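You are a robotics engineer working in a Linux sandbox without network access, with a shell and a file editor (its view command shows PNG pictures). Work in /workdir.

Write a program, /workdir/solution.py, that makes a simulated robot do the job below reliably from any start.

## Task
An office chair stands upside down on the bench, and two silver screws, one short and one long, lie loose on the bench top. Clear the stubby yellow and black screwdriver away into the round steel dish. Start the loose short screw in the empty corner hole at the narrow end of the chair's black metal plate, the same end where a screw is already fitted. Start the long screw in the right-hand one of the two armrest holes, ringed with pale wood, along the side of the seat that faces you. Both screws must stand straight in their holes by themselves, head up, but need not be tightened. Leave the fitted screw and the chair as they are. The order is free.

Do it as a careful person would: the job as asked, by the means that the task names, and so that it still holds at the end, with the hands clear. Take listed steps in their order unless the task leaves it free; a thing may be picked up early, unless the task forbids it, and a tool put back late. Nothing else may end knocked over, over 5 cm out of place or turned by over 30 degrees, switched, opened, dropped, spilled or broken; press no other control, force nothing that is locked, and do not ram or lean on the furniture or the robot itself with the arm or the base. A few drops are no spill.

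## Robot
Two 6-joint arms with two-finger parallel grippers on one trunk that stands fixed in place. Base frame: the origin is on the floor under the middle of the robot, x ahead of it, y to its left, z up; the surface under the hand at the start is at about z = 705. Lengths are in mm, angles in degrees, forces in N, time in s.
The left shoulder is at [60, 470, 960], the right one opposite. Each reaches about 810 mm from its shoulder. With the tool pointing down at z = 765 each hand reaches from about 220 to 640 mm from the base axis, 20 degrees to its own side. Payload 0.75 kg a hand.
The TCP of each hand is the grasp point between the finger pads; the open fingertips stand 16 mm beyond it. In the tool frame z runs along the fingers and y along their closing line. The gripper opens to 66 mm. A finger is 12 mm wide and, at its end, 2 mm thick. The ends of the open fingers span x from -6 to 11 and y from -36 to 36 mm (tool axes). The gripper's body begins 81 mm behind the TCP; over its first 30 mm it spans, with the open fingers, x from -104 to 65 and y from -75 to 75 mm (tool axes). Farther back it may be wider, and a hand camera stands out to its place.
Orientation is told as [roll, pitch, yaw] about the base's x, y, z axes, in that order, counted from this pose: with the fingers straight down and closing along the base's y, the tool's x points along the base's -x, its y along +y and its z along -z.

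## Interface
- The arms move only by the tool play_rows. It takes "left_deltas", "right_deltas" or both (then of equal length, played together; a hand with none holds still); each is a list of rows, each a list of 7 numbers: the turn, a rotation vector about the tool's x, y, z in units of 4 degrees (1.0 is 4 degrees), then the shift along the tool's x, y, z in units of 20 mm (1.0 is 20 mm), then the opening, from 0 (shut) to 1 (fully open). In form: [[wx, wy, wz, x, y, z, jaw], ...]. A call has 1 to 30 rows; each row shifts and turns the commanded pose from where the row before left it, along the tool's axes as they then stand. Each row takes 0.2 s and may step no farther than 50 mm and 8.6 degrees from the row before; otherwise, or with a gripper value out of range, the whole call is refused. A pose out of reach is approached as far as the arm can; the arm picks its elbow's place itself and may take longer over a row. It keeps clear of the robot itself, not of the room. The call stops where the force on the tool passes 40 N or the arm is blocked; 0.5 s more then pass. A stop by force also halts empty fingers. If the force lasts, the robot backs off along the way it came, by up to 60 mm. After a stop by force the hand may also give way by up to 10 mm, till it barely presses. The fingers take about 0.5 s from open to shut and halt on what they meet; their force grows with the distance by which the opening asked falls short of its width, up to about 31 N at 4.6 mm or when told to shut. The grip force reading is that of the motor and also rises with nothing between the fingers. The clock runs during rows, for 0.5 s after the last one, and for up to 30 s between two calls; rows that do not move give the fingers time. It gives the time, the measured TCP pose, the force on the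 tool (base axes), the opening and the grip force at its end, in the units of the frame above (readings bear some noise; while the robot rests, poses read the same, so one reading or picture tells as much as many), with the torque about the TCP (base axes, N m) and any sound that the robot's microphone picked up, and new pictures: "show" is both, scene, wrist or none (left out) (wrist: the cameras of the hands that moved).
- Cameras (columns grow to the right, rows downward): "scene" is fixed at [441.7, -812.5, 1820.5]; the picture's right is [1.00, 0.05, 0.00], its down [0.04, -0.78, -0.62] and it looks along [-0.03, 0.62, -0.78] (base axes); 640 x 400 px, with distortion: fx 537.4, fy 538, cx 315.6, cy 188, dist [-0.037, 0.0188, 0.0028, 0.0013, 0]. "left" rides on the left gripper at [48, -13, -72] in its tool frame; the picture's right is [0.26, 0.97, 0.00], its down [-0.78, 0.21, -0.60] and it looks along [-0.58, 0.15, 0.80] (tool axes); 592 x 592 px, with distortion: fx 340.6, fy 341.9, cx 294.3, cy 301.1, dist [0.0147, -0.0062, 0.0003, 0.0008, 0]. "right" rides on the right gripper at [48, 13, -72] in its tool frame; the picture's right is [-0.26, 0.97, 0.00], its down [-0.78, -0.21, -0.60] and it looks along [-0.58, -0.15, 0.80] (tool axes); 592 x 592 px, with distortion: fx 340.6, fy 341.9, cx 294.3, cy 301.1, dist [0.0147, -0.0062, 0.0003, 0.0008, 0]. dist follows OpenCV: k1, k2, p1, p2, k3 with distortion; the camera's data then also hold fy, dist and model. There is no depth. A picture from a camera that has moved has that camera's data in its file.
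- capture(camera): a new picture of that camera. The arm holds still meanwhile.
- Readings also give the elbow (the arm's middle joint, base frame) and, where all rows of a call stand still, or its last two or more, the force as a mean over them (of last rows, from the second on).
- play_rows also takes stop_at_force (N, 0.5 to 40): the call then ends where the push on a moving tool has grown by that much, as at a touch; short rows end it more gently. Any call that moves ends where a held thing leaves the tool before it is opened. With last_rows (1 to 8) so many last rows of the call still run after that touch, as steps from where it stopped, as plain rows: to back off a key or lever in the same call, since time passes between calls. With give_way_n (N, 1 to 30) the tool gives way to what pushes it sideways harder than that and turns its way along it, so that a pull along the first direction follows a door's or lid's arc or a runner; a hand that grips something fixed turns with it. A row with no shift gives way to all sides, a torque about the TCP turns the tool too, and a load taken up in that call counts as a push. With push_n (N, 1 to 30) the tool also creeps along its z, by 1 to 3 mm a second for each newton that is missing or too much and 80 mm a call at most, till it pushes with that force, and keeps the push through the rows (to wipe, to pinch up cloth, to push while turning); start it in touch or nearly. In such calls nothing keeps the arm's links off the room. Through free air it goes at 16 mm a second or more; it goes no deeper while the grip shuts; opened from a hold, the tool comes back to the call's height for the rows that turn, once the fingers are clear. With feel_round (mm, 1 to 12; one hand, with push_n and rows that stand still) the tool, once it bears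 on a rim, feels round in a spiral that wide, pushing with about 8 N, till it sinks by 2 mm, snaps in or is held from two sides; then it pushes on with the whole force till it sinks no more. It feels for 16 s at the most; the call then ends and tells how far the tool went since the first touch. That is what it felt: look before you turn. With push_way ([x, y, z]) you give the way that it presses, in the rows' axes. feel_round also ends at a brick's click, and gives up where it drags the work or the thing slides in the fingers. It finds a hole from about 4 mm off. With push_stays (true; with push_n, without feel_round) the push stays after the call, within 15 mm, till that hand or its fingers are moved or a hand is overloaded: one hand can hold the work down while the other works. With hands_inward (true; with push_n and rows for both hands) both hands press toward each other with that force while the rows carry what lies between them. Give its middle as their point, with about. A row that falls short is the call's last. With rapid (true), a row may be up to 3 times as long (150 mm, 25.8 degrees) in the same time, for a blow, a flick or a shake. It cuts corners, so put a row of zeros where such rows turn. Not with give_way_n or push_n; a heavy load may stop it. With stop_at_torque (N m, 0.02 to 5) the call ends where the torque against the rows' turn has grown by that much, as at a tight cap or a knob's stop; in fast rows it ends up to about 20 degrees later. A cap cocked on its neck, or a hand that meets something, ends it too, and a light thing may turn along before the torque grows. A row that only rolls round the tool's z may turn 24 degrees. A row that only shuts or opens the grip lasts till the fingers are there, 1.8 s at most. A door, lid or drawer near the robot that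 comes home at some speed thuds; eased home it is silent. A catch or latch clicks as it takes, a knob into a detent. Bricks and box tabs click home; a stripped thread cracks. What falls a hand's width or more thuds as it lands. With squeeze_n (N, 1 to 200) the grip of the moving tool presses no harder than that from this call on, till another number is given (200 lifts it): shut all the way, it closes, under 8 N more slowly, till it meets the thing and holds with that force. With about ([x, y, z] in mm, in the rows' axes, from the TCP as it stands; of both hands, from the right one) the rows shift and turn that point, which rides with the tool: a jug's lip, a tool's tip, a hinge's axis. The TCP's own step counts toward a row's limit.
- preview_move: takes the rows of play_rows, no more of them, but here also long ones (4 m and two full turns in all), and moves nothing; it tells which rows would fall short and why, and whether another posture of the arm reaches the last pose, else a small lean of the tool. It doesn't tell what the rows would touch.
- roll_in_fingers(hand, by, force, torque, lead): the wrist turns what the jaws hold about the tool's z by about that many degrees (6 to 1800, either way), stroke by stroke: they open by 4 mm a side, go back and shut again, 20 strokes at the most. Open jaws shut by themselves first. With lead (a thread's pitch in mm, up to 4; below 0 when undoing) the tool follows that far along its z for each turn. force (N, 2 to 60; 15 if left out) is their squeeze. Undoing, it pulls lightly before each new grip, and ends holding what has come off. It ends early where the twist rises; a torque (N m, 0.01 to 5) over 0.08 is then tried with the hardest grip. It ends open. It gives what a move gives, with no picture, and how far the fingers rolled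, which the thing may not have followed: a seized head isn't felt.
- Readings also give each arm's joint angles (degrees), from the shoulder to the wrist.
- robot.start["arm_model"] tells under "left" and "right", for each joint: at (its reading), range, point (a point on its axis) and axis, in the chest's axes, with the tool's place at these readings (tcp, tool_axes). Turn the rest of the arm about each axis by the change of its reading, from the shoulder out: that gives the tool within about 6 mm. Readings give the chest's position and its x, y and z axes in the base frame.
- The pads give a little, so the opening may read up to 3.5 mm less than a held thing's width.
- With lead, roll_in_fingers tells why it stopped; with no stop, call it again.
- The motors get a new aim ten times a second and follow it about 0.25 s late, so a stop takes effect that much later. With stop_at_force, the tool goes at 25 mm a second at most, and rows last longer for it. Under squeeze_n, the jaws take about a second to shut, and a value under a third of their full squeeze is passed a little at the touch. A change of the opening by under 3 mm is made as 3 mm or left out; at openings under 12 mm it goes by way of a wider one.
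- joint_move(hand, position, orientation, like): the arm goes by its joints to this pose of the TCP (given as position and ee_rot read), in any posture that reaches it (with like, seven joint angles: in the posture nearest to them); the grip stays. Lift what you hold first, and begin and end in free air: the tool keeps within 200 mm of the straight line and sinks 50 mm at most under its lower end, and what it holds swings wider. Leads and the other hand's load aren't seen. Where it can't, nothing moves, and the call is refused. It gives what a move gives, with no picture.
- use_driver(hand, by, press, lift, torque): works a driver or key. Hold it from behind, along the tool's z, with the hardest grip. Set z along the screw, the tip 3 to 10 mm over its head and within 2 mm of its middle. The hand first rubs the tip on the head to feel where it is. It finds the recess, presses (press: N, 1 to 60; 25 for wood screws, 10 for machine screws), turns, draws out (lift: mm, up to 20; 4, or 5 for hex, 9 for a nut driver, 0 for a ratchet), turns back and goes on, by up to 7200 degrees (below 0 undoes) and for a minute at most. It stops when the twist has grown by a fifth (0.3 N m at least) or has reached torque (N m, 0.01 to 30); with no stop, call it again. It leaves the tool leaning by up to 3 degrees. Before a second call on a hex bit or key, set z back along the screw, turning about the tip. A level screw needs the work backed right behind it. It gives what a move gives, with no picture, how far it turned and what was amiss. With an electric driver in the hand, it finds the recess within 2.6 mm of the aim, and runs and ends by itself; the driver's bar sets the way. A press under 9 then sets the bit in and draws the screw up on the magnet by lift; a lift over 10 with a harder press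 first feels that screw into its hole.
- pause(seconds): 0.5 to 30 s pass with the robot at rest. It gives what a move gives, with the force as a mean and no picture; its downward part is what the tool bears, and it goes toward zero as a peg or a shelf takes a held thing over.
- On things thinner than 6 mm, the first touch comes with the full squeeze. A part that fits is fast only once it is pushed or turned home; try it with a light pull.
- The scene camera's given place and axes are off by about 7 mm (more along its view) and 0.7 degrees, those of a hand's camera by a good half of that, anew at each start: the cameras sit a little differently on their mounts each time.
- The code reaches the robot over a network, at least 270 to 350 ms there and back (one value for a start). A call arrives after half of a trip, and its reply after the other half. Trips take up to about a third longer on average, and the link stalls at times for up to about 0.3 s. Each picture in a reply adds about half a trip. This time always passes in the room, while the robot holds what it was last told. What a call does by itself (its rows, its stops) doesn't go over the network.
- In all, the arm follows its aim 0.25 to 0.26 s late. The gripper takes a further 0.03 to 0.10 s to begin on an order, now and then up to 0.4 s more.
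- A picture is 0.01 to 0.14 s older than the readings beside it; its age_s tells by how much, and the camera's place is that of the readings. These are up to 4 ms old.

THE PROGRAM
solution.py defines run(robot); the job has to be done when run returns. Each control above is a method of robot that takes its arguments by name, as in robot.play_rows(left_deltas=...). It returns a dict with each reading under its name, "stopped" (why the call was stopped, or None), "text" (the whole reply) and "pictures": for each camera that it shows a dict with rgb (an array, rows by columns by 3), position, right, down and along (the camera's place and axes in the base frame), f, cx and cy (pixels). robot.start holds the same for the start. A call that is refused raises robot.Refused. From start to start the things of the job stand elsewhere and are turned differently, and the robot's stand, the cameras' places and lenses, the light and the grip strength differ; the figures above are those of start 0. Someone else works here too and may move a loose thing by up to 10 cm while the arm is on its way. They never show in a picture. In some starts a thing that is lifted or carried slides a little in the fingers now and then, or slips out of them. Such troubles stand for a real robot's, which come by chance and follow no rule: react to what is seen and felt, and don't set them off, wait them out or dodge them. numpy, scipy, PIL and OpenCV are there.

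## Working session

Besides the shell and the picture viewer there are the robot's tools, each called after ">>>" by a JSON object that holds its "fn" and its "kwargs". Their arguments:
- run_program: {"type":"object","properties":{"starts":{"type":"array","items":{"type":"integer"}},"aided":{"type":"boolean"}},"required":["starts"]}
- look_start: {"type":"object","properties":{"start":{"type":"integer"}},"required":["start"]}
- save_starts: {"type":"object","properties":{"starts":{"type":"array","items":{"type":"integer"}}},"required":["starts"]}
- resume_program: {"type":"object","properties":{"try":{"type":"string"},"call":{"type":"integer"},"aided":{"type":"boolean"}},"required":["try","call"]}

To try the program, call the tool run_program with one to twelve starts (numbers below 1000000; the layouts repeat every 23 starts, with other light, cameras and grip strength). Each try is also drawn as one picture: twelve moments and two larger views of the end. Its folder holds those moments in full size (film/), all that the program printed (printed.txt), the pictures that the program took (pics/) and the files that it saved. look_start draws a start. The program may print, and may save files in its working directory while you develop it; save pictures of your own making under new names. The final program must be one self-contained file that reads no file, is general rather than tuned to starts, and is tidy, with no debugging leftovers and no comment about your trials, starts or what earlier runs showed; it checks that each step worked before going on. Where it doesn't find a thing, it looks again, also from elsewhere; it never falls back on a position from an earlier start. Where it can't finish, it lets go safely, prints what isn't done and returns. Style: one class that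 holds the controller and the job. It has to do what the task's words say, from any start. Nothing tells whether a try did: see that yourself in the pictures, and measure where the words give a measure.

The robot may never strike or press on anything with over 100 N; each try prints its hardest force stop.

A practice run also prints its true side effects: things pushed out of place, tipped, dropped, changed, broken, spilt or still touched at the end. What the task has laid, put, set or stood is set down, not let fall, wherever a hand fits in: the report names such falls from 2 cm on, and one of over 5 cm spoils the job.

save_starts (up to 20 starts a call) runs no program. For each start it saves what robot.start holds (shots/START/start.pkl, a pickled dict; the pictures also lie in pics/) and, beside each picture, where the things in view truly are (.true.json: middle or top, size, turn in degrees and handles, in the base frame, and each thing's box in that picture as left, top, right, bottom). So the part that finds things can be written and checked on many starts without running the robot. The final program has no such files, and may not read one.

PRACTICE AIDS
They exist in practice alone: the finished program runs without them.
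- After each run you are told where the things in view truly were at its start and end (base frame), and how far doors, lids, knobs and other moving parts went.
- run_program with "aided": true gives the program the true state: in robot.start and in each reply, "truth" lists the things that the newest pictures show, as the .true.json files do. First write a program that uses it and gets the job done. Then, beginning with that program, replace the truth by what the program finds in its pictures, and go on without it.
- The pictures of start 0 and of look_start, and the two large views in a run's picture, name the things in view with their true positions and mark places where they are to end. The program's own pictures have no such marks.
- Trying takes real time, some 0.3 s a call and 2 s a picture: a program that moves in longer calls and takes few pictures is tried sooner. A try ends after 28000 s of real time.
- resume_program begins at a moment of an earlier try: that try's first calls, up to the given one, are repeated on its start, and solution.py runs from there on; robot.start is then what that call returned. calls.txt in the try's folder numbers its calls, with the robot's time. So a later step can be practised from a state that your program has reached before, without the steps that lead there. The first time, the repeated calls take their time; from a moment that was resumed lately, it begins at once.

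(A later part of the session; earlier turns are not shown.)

```bash
cd /workdir && cat parts/30_plan.py parts/40_cam.py
```

```text
    # ------------------------------------------------------------------ keeping clear

    def balls(self, hand, joints):
        """Middles and radii of balls that cover the arm, for one or many sets of joint angles."""
        arm, q = self.arms[hand], np.asarray(joints).T
        elbow, wrist, place, axes = self.chain(hand, joints)
        corner = arm.shoulder + (about_z(arm.sign * q[0]) @ about_y(q[1]))[..., 2] * 285
        middles = [arm.shoulder + (corner - arm.shoulder) * part for part in (.45, .6, .75, .88, 1)]
        middles += [elbow + (wrist - elbow) * part for part in np.linspace(0, 1, 8)]
        middles += [place + axes @ ball[:3] for ball in HAND_BALLS]
        return np.stack(middles, axis=-2), np.r_[[28] * 3, 36, 42, 50, 36, [28] * 3, [38] * 3, HAND_BALLS[:, 3]]

    def fit(self, hand, joints):
        """Whether postures lie within the joints' ranges, with the elbow and the wrist not stretched out."""
        low, high = self.arms[hand].limits
        return ((joints > low + 4) & (joints < high - 4)).all(-1) & (np.abs(joints[..., 2] - 103) < 60) & (joints[..., 4] > 12)

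    def clearance(self, hand, joints, headroom=0.):
        """The least distance from the arm to the room and to the robot, whose other arm is parked.

        The bench and the seat count as higher by the headroom, for what lies on them and what the hand holds.
        """
        points, radii = self.balls(hand, joints)
        x, z = points[..., 0], points[..., 2]
        others, other_radii = self.balls(OTHER[hand], self.parked(OTHER[hand]))
        gaps = [z - self.bench - headroom, np.hypot(np.maximum(x - SLAB_FRONT, 0), np.maximum(z - SLAB_TOP, 0)) - 5,
                length(points[..., :2]) - 45, (length(points[..., None, :] - others) - other_radii).min(-1) - 10,
                self.chair_distance(points, headroom)]
        return np.where(self.fit(hand, joints), (np.min(gaps, axis=0) - radii).min(-1), -100)

    def chair_distance(self, points, headroom=0.):
        """The distance to the chair; as long as it hasn't been found, to wherever it could be."""
        if self.chair is None:
            x, z = points[..., 0], points[..., 2] - self.bench
            return np.minimum(np.maximum(290 - x, 375 - z), np.minimum(430 - x, z - 130))
        local = (points - self.chair.place) @ self.chair.axes
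        beside = length(np.maximum(np.abs(local[..., :2] - SEAT_MIDDLE) - SEAT_HALF_SIDE + 60, 0)) - 60
        above = local[..., 2] - headroom
        seat = np.where(beside < 0, above, np.hypot(beside, np.maximum(above, 0)))
        starts, runs = self.chair.rods[:, :3], self.chair.rods[:, 3:6] - self.chair.rods[:, :3]
        offsets = local[..., None, :] - starts
        parts = np.clip((offsets * runs).sum(-1) / (runs * runs).sum(-1), 0, 1)
        return np.minimum(seat, (length(offsets - parts[..., None] * runs) - self.chair.rods[:, 6]).min(-1))

    def way_is_free(self, hand, start, goal, margin):
        count = int(np.abs((goal - start) * [3, 3, 2.5, 1.2, 1.2, .8]).max() / 5) + 2
        return self.clearance(hand, np.linspace(start, goal, count)[1:], HEADROOM).min() >= margin

    def route(self, hand, goal, margin):
        """Postures that lead to the goal by free straight moves of the joints, or None."""
        start = self.joints(hand)
        margin = min(margin, self.clearance(hand, np.array([start, goal]), HEADROOM).min() - 1)
        if self.way_is_free(hand, start, goal, margin):
            return [goal]
        between = start + (goal - start) * self.random.random((2000, 6))
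        between[::2, 1:3] += (self.parked(hand)[1:3] - between[::2, 1:3]) * self.random.random((1000, 1))
        stops = self.random.normal(between, self.random.uniform(.1, 1.2, (2000, 1)) * [20, 25, 25, 40, 30, 40])
        stops = stops[self.clearance(hand, stops, HEADROOM) > margin + 3]
        from_start, to_goal = [], []
        for stop in stops[np.argsort(self.effort(stops - start) + self.effort(stops - goal))][:400]:
            leaves, arrives = self.way_is_free(hand, start, stop, margin), self.way_is_free(hand, stop, goal, margin)
            if leaves and arrives:
                return [stop, goal]
            from_start += [stop] * bool(leaves)
            to_goal += [stop] * bool(arrives)
        for first, second in sorted(product(from_start[:30], to_goal[:30]), key=lambda two: self.effort(two[0] - two[1])):
            if self.way_is_free(hand, first, second, margin):
                return [first, second, goal]
        return None

    @staticmethod
    def effort(change):
        return length(change * [2, 2, 2, 1, 1, .6])

    def travel(self, hand, goal):
        """Moves to a posture round all that is in the way; tells whether the arm arrived."""
        if self.working == OTHER[hand] and not self.travel(self.working, self.parked(self.working)):
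            return False
        self.working = hand
        stops = self.route(hand, goal, 20) or self.route(hand, goal, 10)
        if stops is None:
            return False
        path = [self.joints(hand)]
        for stop in stops:
            count = int(np.abs((stop - path[-1]) / [3, 3, 4, 6, 6, 7]).max()) + 2
            path += list(np.linspace(path[-1], stop, count)[1:]) + [stop]
        return self.follow(hand, path[1:])

    def drawn_back(self, hand, wrist, azimuth, tilt, roll=0.):
        """The posture with the wrist at a place on its own side; azimuth and roll count toward the other arm."""
        arm = self.arms[hand]
        axes = leaning(arm.sign * azimuth, tilt, arm.sign * roll)
        return self.joints_for(hand, np.multiply(wrist, [1, -arm.sign, 1]) + axes[:, 2] * arm.hand, axes)

    def parked(self, hand):
        return self.drawn_back(hand, (110, 300, 1230), 75, 0)

    def choose(self, hand, places, axes, cost, rise=0.):
        """The best of many poses that the hand can get to, coming down by the rise at the end; None if there is none."""
        work, entry = self.joints_for(hand, places, axes), self.joints_for(hand, places + rise * UP, axes)
        cost = cost + np.maximum(65 - work[:, 2], 0) / 8 + np.maximum(30 - work[:, 4], 0) / 8
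        fit = np.flatnonzero(self.fit(hand, work) & self.fit(hand, entry) & (np.abs(work - entry).max(-1) < 70))
        fit = fit[np.argsort(cost[fit])]
        for some in np.array_split(fit, len(fit) // 300 + 1) if len(fit) else ():
            room = np.minimum(self.clearance(hand, work[some]) + 8, self.clearance(hand, entry[some], HEADROOM))
            if room.max() > 13:
                total = np.where(room > 13, cost[some] + np.maximum(30 - room, 0) / 6, np.inf)
                best = some[total.argmin()]
                return Record(hand=hand, index=best, place=places[best], axes=axes[best], entry=entry[best], cost=total.min())
        return None

    # ------------------------------------------------------------------ pictures and self-calibration

    def photograph(self, hand):
        self.play(hand, [self.still_row(hand)], show='wrist')
        return self.view_from(hand, self.reply['pictures'][hand])

    def view_from(self, hand, picture):
        lens = np.array([[picture['f'], 0, picture['cx']], [0, picture['fy'], picture['cy']], [0, 0, 1]])
        return Record(hand=hand, joints=self.arms[hand].joints, width=self.width(hand), rgb=picture['rgb'],
                      shade=np.log(cv2.GaussianBlur(np.float32(picture['rgb'][..., 0]), (0, 0), .6) + 25),
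                      lens=lens, distortion=np.array(picture['dist'], float))

    def camera(self, hand, joints, errors=None):
        """The place and axes of a hand's camera at these joint readings."""
        arm = self.arms[hand]
        errors = arm.errors if errors is None else errors
        place, axes = self.chain(hand, joints + errors[:6])[2:]
        return place + axes @ (arm.camera_place + errors[6:9]), axes @ rotation(errors[9:]) @ arm.camera_axes

    def pixels(self, view, points):
        """Where points of the room lie in a picture; far outside it if they are behind the camera."""
        place, axes = self.camera(view.hand, view.joints)
        local = (points - place) @ axes
        x, y = np.moveaxis(np.clip(local[..., :2] / np.maximum(local[..., 2:], 1e-3), -5, 5), -1, 0)
        k1, k2, p1, p2 = view.distortion[:4]
        square = np.minimum(x * x + y * y, 2)
        gain = 1 + k1 * square + k2 * square ** 2
        bent = np.stack([x * gain + 2 * p1 * x * y + p2 * (square + 2 * x * x),
                         y * gain + 2 * p2 * x * y + p1 * (square + 2 * y * y)], axis=-1)
        return bent * np.diag(view.lens)[:2] + view.lens[:2, 2]

    def free_sight(self, view, margin):
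        """A mask of the pixels that the hand's own fingers don't hide."""
        mask = np.ones(view.rgb.shape[:2], np.uint8)
        place, axes = self.chain(view.hand, view.joints + self.arms[view.hand].errors[:6])[2:]
        for side in (-1, 1):
            corners = (FINGER + [0, view.width / 2, 0]) * [1, side, 1]
            outline = cv2.convexHull(self.pixels(view, place + corners @ axes.T).astype(np.int32))
            cv2.fillPoly(mask, [outline], 0)
            cv2.polylines(mask, [outline], True, 0, 2 * margin + 1)
        return mask

    def from_above(self, view, middle, reach, grain):
        """A picture redrawn as a map of the level square round a point, and a mask of what it really shows."""
        points = self.grid(middle, reach, grain)
        spots = self.pixels(view, points).astype(np.float32)
        seen = cv2.remap(self.free_sight(view, 5), spots, None, cv2.INTER_NEAREST)
        return cv2.remap(view.rgb, spots, None, cv2.INTER_LINEAR, borderMode=cv2.BORDER_REPLICATE).astype(np.float32), seen > 0

    def mosaic(self, views, middle, reach, grain):
        """The points of a level square, and their colour as most pictures show it, with 1 for a middling grey."""
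        points = self.grid(middle, reach, grain)
        layers = []
        for view in views:
            picture, seen = self.from_above(view, middle, reach, grain)
            seen &= unit(self.camera(view.hand, view.joints)[0] - points)[..., 2] > .3
            grey = np.percentile(view.rgb[self.free_sight(view, 5) > 0], 30, axis=0) + 5
            layers.append(np.where(seen[..., None], (picture + 5) / np.float32(grey), np.inf))
        layers = np.sort(layers, axis=0)
        count = np.isfinite(layers).sum(0, keepdims=True)
        halves = [np.take_along_axis(layers, np.maximum(index, 0), 0)[0] for index in ((count - 1) // 2, count // 2)]
        return points, np.where(count[0] > 0, np.mean(halves, axis=0), 1)

    @staticmethod
    def grid(middle, reach, grain):
        steps = np.arange(-round(reach / grain), round(reach / grain) + 1) * grain
        return middle + np.stack(np.broadcast_arrays(steps[:, None], steps, 0), axis=-1)

    def remember(self, view):
        """Adds a picture to those that calibrate the arms, with the spots that it shares with earlier ones."""
        grey = cv2.GaussianBlur(cv2.cvtColor(view.rgb, cv2.COLOR_RGB2GRAY), (0, 0), .8)
        spots, looks = self.sift.detectAndCompute(cv2.createCLAHE(3, (4, 4)).apply(grey), self.free_sight(view, 25))
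        if len(spots) < 20:
            return view
        flat = cv2.undistortPoints(np.array([[spot.pt] for spot in spots]), view.lens, view.distortion)[:, 0]
        view.rays = np.c_[flat, np.ones(len(flat))]
        view.looks = np.sqrt(looks / looks.sum(1, keepdims=True))
        for index, earlier in enumerate(self.views):
            likeness = view.looks @ earlier.looks.T
            here, there = np.arange(len(likeness)), likeness.argmax(1)
            second, best = np.partition(likeness, -2)[:, -2:].T
            good = (likeness.argmax(0)[there] == here) & (1 - best < .64 * (1 - second))
            good &= length(view.rays - earlier.rays[there]) > .01
            if good.sum() >= 12:
                one, two = view.rays[good], earlier.rays[there[good]]
                agree = cv2.findEssentialMat(one[:, :2], two[:, :2], np.eye(3), cv2.RANSAC, .999, .004)[1]
                if agree is not None and agree.sum() >= 10:
                    kept = self.random.permutation(np.flatnonzero(agree))[:60]
                    self.matches += [(len(self.views), index, *one[k], *two[k]) for k in kept]
        self.views.append(view)
        return view

    def match_rays(self, errors):
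        """Origins and directions of the two rays of every shared spot, for these errors of both arms."""
        places, axes = np.zeros((len(self.views), 3)), np.zeros((len(self.views), 3, 3))
        for hand, arm_errors in zip(HANDS, errors.reshape(2, 12)):
            own = [index for index, view in enumerate(self.views) if view.hand == hand]
            places[own], axes[own] = self.camera(hand, np.array([self.views[k].joints for k in own]), arm_errors)
        table = self.match_table
        return [(places[index], unit(np.einsum('nij,nj->ni', axes[index], rays)))
                for index, rays in ((table[:, 0].astype(int), table[:, 2:5]), (table[:, 1].astype(int), table[:, 5:]))]

    def calibrate(self):
        """Finds the errors of the joint readings and camera mounts that make the rays to each shared spot meet."""
        self.match_table = np.array(self.matches)
        expected = np.tile([.7, .7, .7, 1.5, 2.5, 1.5, 5, 5, 5, .4, .4, .4], 2)

        def misses(errors, tolerance):
            (place, one), (other_place, two) = self.match_rays(errors)
            base = unit(other_place - place)
            normal = np.cross(base, one)
            miss = 340 * (normal * two).sum(1) / np.hypot(length(normal), length(np.cross(base, two)) + 1e-3)
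            return np.r_[np.sign(miss) * np.sqrt(np.log1p((miss / tolerance) ** 2)), errors / expected]

        errors = np.concatenate([arm.errors for arm in self.arms.values()])
        for tolerance in (1,) if errors.any() else (20, 4, 1):
            errors = least_squares(misses, errors, x_scale=expected, args=(tolerance,), ftol=1e-5, max_nfev=25).x
        for arm, arm_errors in zip(self.arms.values(), errors.reshape(2, 12)):
            arm.errors = arm_errors
```

```bash
cd /workdir && cat parts/50_find.py parts/60_steps.py
```

```text
    # ------------------------------------------------------------------ finding things

    @staticmethod
    def lay_pattern(points, cues, turns):
        """Where and how turned a pattern scores highest; a cue is a map, spots of the pattern and their weights."""
        grain = points[1, 0, 0] - points[0, 0, 0]
        best = Record(score=-np.inf)
        for turn in turns:
            score = sum(weight * np.roll(cue, -np.round(about_z(turn)[:2, :2] @ spot[:2] / grain).astype(int), (0, 1))
                        for cue, spots, weights in cues for spot, weight in zip(spots, weights))
            if score.max() > best.score:
                best = Record(score=score.max(), heading=turn, axes=about_z(turn), place=points[peak(score)])
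        return best

    def find_chair(self):
        """Lays the pattern of pale armrest holes, black parts and grey cloth on a map of the seat's level."""
        points, colour = self.mosaic(self.views, np.array([620, 0, self.bench + SEAT_THICKNESS]), 600, 3.)
        pale, shade = np.log(colour.min(2)), disc_mean(np.log(colour.mean(2)), 3)
        wood = np.clip(disc_mean(pale, 3) - np.maximum(disc_mean(pale, 13, 8), -.3), 0, .6)
        chair = self.lay_pattern(points, [(wood, ARMREST_HOLES, [1.5, 2, .7, .4]),
                                          (np.clip(-shade, -.3, .5), BLACK_SPOTS, [.5] * 6),
                                          (.2 - np.clip(np.abs(shade - .1), .2, .8), CLOTH_SPOTS, [.7] * 5)], range(-70, 71))
        chair.rods = np.vstack([CHAIR_RODS] + [self.leg(turn) for turn in range(0, 360, 12)])
        return chair if chair.score > 2 else None

    @staticmethod
    def leg(turn):
        return np.c_[LEG_RODS[:, :3] @ about_z(turn).T, LEG_RODS[:, 3:6] @ about_z(turn).T, LEG_RODS[:, 6]]

    def find_legs(self):
        """Turns the five legs until they lie on the dark bars that the pictures show above the seat."""
        turns = np.arange(360)
        axis = LEG_RODS[0, :3] + np.linspace(.4, .95, 12)[:, None] * (LEG_RODS[0, 3:6] - LEG_RODS[0, :3])
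        points = self.chair.place + axis @ (self.chair.axes @ about_z(turns)).swapaxes(1, 2)
        total, count = np.zeros(360), np.zeros(360)
        for view in self.views:
            sight = points - self.camera(view.hand, view.joints)[0]
            across = 34 * unit(np.cross(sight, points[:, -1:] - points[:, :1]))
            spots = self.pixels(view, np.array([points, points + across, points - across]))
            seen = (sample(np.pad(self.free_sight(view, 8)[1:-1, 1:-1], 1), spots) > 0).all(0)
            on, above, below = sample(view.shade, spots)
            total += (seen * np.clip(np.minimum(above, below) - on, -.3, 1)).sum(1)
            count += seen.sum(1)
        scores = total.reshape(5, 72).sum(0) / (count.reshape(5, 72).sum(0) + 20)
        scores = ndimage.gaussian_filter1d(scores, 2, mode='wrap')
        self.leg_scores = scores
        return scores.argmax(), scores.max()

    def find_dish(self, views):
        """The dish: a bright rim of its size, on the darker bench and round a bright floor."""
        points, colour = self.mosaic(views, np.array([380, 0, self.bench + DISH_HEIGHT]), 450, 2.)
        shade = np.clip(np.log(colour.mean(2)), 0, 1.2)
        rim = DISH_RADIUS / 2
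        floor = np.minimum(disc_mean(shade, rim * .6) - disc_mean(shade, rim + 10, rim + 2), .5)
        ring = disc_mean(shade, rim, rim - 2) - disc_mean(shade, rim + 4, rim + 1.5)
        score = np.where(self.chair_distance(points) > DISH_RADIUS / 2, np.maximum(floor, 0) * np.maximum(ring, 0), 0) ** .5
        return Record(place=points[peak(score)] - DISH_HEIGHT * UP, score=score.max())

    def find_driver(self, views, near, reach):
        """The stubby screwdriver, near a point of the top that it lies on: a short yellow belly, then bright steel."""
        level = near[2]
        points, colour = self.mosaic(views, near + 1.4 * HANDLE_RADIUS * UP, reach + 70, 2.)
        red, green, blue = np.moveaxis(np.log(colour), 2, 0)
        yellow = disc_mean(np.clip(4 * np.minimum(red - blue - .7, green - blue - .45), 0, 1), 4)
        yellow[(self.chair_distance(points) < 25) != (level > self.bench + SEAT_THICKNESS / 2)] = 0
        steel = np.clip(disc_mean(blue, 1.5) - disc_mean(blue, 7, 4), 0, .5)
        black = np.clip(-disc_mean(red, 2.5), -.3, .3)
        driver = self.lay_pattern(points, [
            (yellow, [(-21, 0), (-11, 0), (-1, 0), (-11, 28), (-11, -28), (25, 0), (-66, 0)], [1, 1, 1, -1, -1, -1.5, -1.5]),
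            (steel * (disc_mean(yellow, 25) > .01), [(24, 0), (30, 0), (38, 0)], [.6, .6, .4]),
            (black, [(-38, 0), (13, 0)], [.6, .3])], range(0, 360, 5))
        driver.place = np.r_[driver.place[:2], level]
        return driver

    def climb(self, score, start, spread, rounds=7, count=500):
        """The numbers near a first guess that score highest, found by narrowing down on the best of random ones."""
        mean, scatter = np.array(start, float), np.diag(np.square(spread))
        for _ in range(rounds):
            guesses = self.random.multivariate_normal(mean, scatter, count)
            best = guesses[np.argsort(-score(guesses))[:count // 16]]
            mean, scatter = best.mean(0), np.cov(best.T) + scatter / 12
        return mean

    def outline_match(self, view, tips, axes, parts, blur):
        """How clearly a picture shows the outline of screws with these tips and axes.

        The parts are runs of outline points, each told by its distance from the tip, radius and angle round the
        axis. A point counts by the step in brightness across it, looked for at least blur mm to either side.
        """
        sight = tips + 12 * axes - self.camera(view.hand, view.joints)[0]
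        step = max(blur, 1.2 * length(sight).mean() / view.lens[0, 0])
        sight = unit(sight)
        across = unit(np.cross(axes, sight))
        upward = np.cross(sight, across)
        backward = np.cross(across, axes) * np.sign((axes * sight).sum(-1, keepdims=True))
        tips, axes, across, upward, backward = (v[:, None, None] for v in (tips, axes, across, upward, backward))
        along, radius, angle = np.moveaxis(parts[..., None], -2, 0)
        cosine, sine = np.cos(np.radians(angle)), np.sin(np.radians(angle))
        edge = tips + along * axes + radius * (cosine * across + sine * backward)
        spots, outer = self.pixels(view, np.array([edge, edge + step * (cosine * across - sine * upward)]))
        inside, outside, beyond = (sample(view.shade, spots + (outer - spots) * k) for k in (-1, 1, 2.5))
        steps = np.maximum(inside - outside, .7 * (outside - inside)) - .7 * np.abs(outside - beyond)
        return np.exp(np.log(np.clip(steps.mean(-1), -.02, .7) + .06).mean(-1)) - .06

    @staticmethod
    def outline(size, shank, tip=True, head=True):
        """The parts of a screw's outline that can be seen: a stretch of the shank, and perhaps the two ends."""
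        run = np.linspace(0, 1, 7)
        low, high = shank
        parts = [(low + (high - low) * (half + run) / 2, SHANK_RADIUS, side) for half in (0, 1) for side in (0, 180)]
        if tip:
            parts += [(0, SHANK_RADIUS - .4, first + 50 * run) for first in (40, 90)]
        if head:
            parts += [(size - 3, HEAD_RADIUS - .2, side + 90 * (run - .5)) for side in (0, 180)]
            parts += [(size - 1.3, HEAD_RADIUS - 1.2, -50 - 80 * run)]
        return np.array([np.stack(np.broadcast_arrays(*part, run)[:3], axis=-1) for part in parts])

    @staticmethod
    def lying(guesses, size):
        """Tips and axes of screws that lie on a level top, given the point under their middle and their heading."""
        slope = (HEAD_RADIUS - SHANK_RADIUS) / (size - 3)
        axes = unit(slope * UP - heading(guesses[..., 3]))
        return guesses[..., :3] + (SHANK_RADIUS + slope * size / 2) * UP - axes * size / 2, axes

    def fit_lying_screw(self, views, near, size):
        """The screw of this size that best fits the pictures round a point of a level top."""
        parts = self.outline(size, (1.5, size - 7))

        def score(guesses, blur):
            return np.mean([self.outline_match(view, *self.lying(guesses, size), parts, blur) for view in views], axis=0)

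        rise = 1.5 if len(views) > 1 else .001
        rough = np.column_stack([near + self.random.normal(0, [2.5, 2.5, rise], (3000, 3)), self.random.uniform(-180, 180, 3000)])
        first = rough[score(rough, 1.5).argmax()]
        fits = [self.climb(lambda guesses: score(guesses, 1.), first + [0, 0, 0, turn], [2, 2, rise, 8], 4, 300) for turn in (0, 180)]
        fits = np.array([self.climb(lambda guesses: score(guesses, 0), fit, [.6, .6, rise / 2, 2], 4, 200) for fit in fits])
        beyond = self.outline(size, (-8, -1.5), tip=False, head=False)
        scores = score(fits, 0) - np.mean([self.outline_match(view, *self.lying(fits, size), beyond, 0) for view in views], axis=0) / 2
        best = fits[scores.argmax()]
        tip, axis = self.lying(best, size)
        return Record(place=best[:3], heading=wrap(best[3]), head=tip + axis * (size - HEAD_HEIGHT / 2), tip=tip, size=size,
                      score=scores.max(), other=scores.min())

    def sees(self, view, point, room=20.):
        spots = self.pixels(view, point + room * np.array([[1, 0, 0], [-1, 0, 0], [0, 1, 0], [0, -1, 0], [0, 0, 0]]))
        return sample(np.pad(self.free_sight(view, 3)[1:-1, 1:-1], 1), spots).all()

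    def find_screws(self, views, level):
        """Screws that lie at this level, the clearest first."""
        points, colour = self.mosaic(views, np.array([420, 0, level + 4]), 450, 1.5)
        shade = np.log(colour.mean(2))
        detail = np.abs(cv2.GaussianBlur(shade, (0, 0), .7) - cv2.GaussianBlur(shade, (0, 0), 3))
        glint = disc_mean(detail, 9) / (disc_mean(detail, 22, 14) + .015)
        glint[(self.chair_distance(points + 10 * UP) < 8) | (points[..., 0] < SLAB_FRONT + 10)] = 0
        glint[length(points - self.dish.place) < DISH_RADIUS + 12] = 0
        screws = []
        for _ in range(5):
            spot = points[peak(glint)]
            strength = glint.max()
            glint[length(points - spot) < 25] = -9
            close = sorted((view for view in views if self.sees(view, spot)),
                           key=lambda view: length(self.camera(view.hand, view.joints)[0] - spot))[:4]
            if close:
                fits = [self.fit_lying_screw(close, spot - 4 * UP, size) for size in SCREW_LENGTHS.values()]
                screws.append(max(fits, key=lambda fit: fit.score))
                screws[-1].strength = strength; screws[-1].rival = min(f.score for f in fits)
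        return sorted(screws, key=lambda screw: -screw.score)
    # ------------------------------------------------------------------ looking round

    def look_round(self, outlooks):
        """Pictures from both hands, drawn back over the slab."""
        return [self.remember(self.photograph(hand)) for hand in sorted(HANDS, key=lambda hand: hand != self.working)
                for outlook in outlooks if self.travel(hand, self.drawn_back(hand, *outlook))]

    def look_at(self, hands, target, elevation=80., azimuth=None, roll=0.):
        """A picture of a point from as near the wished side and height as one of the hands can get, or None."""
        azimuths, tilts, rolls, distances = combinations(range(0, 360, 12), range(0, 90, 10), (0, 45, 90, 180, -90, -45),
                                                         (85, 120, 170, 230))
        axes = leaning(azimuths, tilts, rolls)
        places = target - axes[..., 2] * distances[:, None]
        options = []
        for hand in hands:
            sight = target - places - axes @ self.arms[hand].camera_place
            wish = leaning(bearing(sight) if azimuth is None else azimuth, 90 - elevation)[..., 2]
            hidden = np.min([self.chair_distance(target - unit(sight) * back) for back in (30, 60, 100, 150)], axis=0) < 3
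            cost = 5 * length(unit(sight) - wish) + distances / 60 + np.abs(wrap(rolls - roll)) / 90 + 10 * hidden
            options.append(self.choose(hand, places, axes, cost + (hand != self.working) / 2))
        for option in sorted(filter(None, options), key=lambda option: option.cost):
            if self.travel(option.hand, option.entry):
                return self.remember(self.photograph(option.hand))
        return None

    def survey(self):
        """Draws both hands back, calibrates them on the room, and finds the chair with its legs."""
        for hand in HANDS:
            self.remember(self.view_from(hand, self.robot.start['pictures'][hand]))
            self.line_to(hand, np.r_[140, self.pose(hand)[0][1:]])
        for hand in HANDS:
            self.travel(hand, self.parked(hand))
        for outlooks in OUTLOOKS, MORE_OUTLOOKS:
            self.look_round(outlooks)
            self.calibrate()
            self.chair = self.find_chair()
            if self.chair:
                break
        else:
            raise RuntimeError('the chair was not found')
        for hand in HANDS:
            toward = bearing(self.chair.place - [190, -self.arms[hand].sign * 210, 0]) * self.arms[hand].sign
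            if self.travel(hand, self.drawn_back(hand, (190, 210, 1000), toward, 62)):
                self.remember(self.photograph(hand))
        turn, score = self.find_legs()
        print('legs', turn, score)
        if score > .05:
            self.chair.rods = np.vstack([CHAIR_RODS] + [self.leg(turn + 72 * k) for k in range(5)])

    def on_chair(self, spot):
        return self.chair.place + self.chair.axes @ spot

    # ------------------------------------------------------------------ moving what lies on a top

    @staticmethod
    def grasp_axes(direction, pitch, bank, roll):
        """Tool axes that close across a lying thing, leaning along it by the pitch and sideways by the bank."""
        return about_z(direction) @ about_x(bank) @ leaning(0., pitch, roll)

    @staticmethod
    def grasp_places(middle, axes, level, opening):
        """Where the TCP has to be for the pads to take a thing round this middle, with the fingertips just on the top."""
        places = middle - 4 * axes[..., 2] + 3.5 * axes[..., 2:, 0] * axes[..., 0]
        lowest = places[..., 2] + 16 * axes[..., 2, 2] - np.abs(axes[..., 2, :2]) @ [6, opening / 2 + 2]
        return places + axes[..., 2] * (np.maximum(level - lowest, 0) / axes[..., 2, 2])[..., None]

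    def plan_transfer(self, thing, spots, directions, cost):
        """The hand and poses that best take a lying thing and lay it down with its grip at one of the spots."""
        banks = np.linspace(-thing.bank, thing.bank, 5)
        index, end_banks = combinations(range(len(spots)), banks)
        index = index.astype(int)
        plans = []
        for hand, pitch, roll in product(HANDS, (0, -12, 12, -24, 24), (0, 180)):
            axes = self.grasp_axes(thing.heading, pitch, banks, roll)
            places = self.grasp_places(thing.grip, axes, thing.place[2], thing.opening)
            take = self.choose(hand, places, axes, np.abs(banks) / 6 + abs(pitch) / 15, RISE)
            if take:
                axes = self.grasp_axes(directions[index], pitch, end_banks, roll)
                places = spots[index] - axes @ ((thing.grip - take.place) @ take.axes)
                leave = self.choose(hand, places, axes, cost[index] + np.abs(end_banks) / 6, RISE)
                plans += [(take, leave)] if leave else []
        return min(plans, key=lambda plan: plan[0].cost + plan[1].cost, default=(None, None))

    def driver_near(self, views, near, reach):
        driver = self.find_driver(views, near, reach)
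        driver.grip = driver.place - BELLY * heading(driver.heading) + HANDLE_RADIUS * UP
        driver.bank, driver.opening = 16., 54.
        print('driver', driver.place, driver.heading, driver.score)
        return driver

    def clear_driver(self):
        self.dish = self.find_dish(self.views)
        print('dish', self.dish)
        view = self.look_at(HANDS, self.dish.place, roll=90)
        self.dish = self.find_dish([view])
        print('dish', self.dish)
        driver = self.driver_near(self.views, self.on_chair(np.array([-100, 0, 0])), 250)
        view = self.look_at(HANDS, driver.grip)
        driver = self.driver_near([view], driver.place, 130)
        directions = np.arange(0., 360, 15)
        spots = self.dish.place + (DISH_FLOOR + HANDLE_RADIUS) * UP - BELLY * heading(directions)
        take, leave = self.plan_transfer(driver, spots, directions, np.zeros(len(spots)))
        print(take, leave)
        hand = take.hand
        print(self.travel(hand, take.entry))
        self.set_jaws(hand, driver.opening)
        self.line_to(hand, take.place + 40 * UP, take.axes)
        self.driver_near([self.photograph(hand)], driver.place, 100)
        print(self.come_down(hand, take.place, take.axes), self.pose(hand)[0] - take.place)
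        print(self.set_jaws(hand, 0))
        self.lift(hand, RISE)
        print(self.travel(hand, leave.entry), self.width(hand))
        print('dish', self.find_dish([self.photograph(hand)]))
        print(self.come_down(hand, leave.place - 2 * UP, leave.axes), self.pose(hand)[0] - leave.place)
        self.set_jaws(hand, 42)
        self.lift(hand, RISE)
        self.set_jaws(hand, FULL_OPENING)
        self.driver_near([self.photograph(hand)], self.dish.place + DISH_FLOOR * UP, 100)
```

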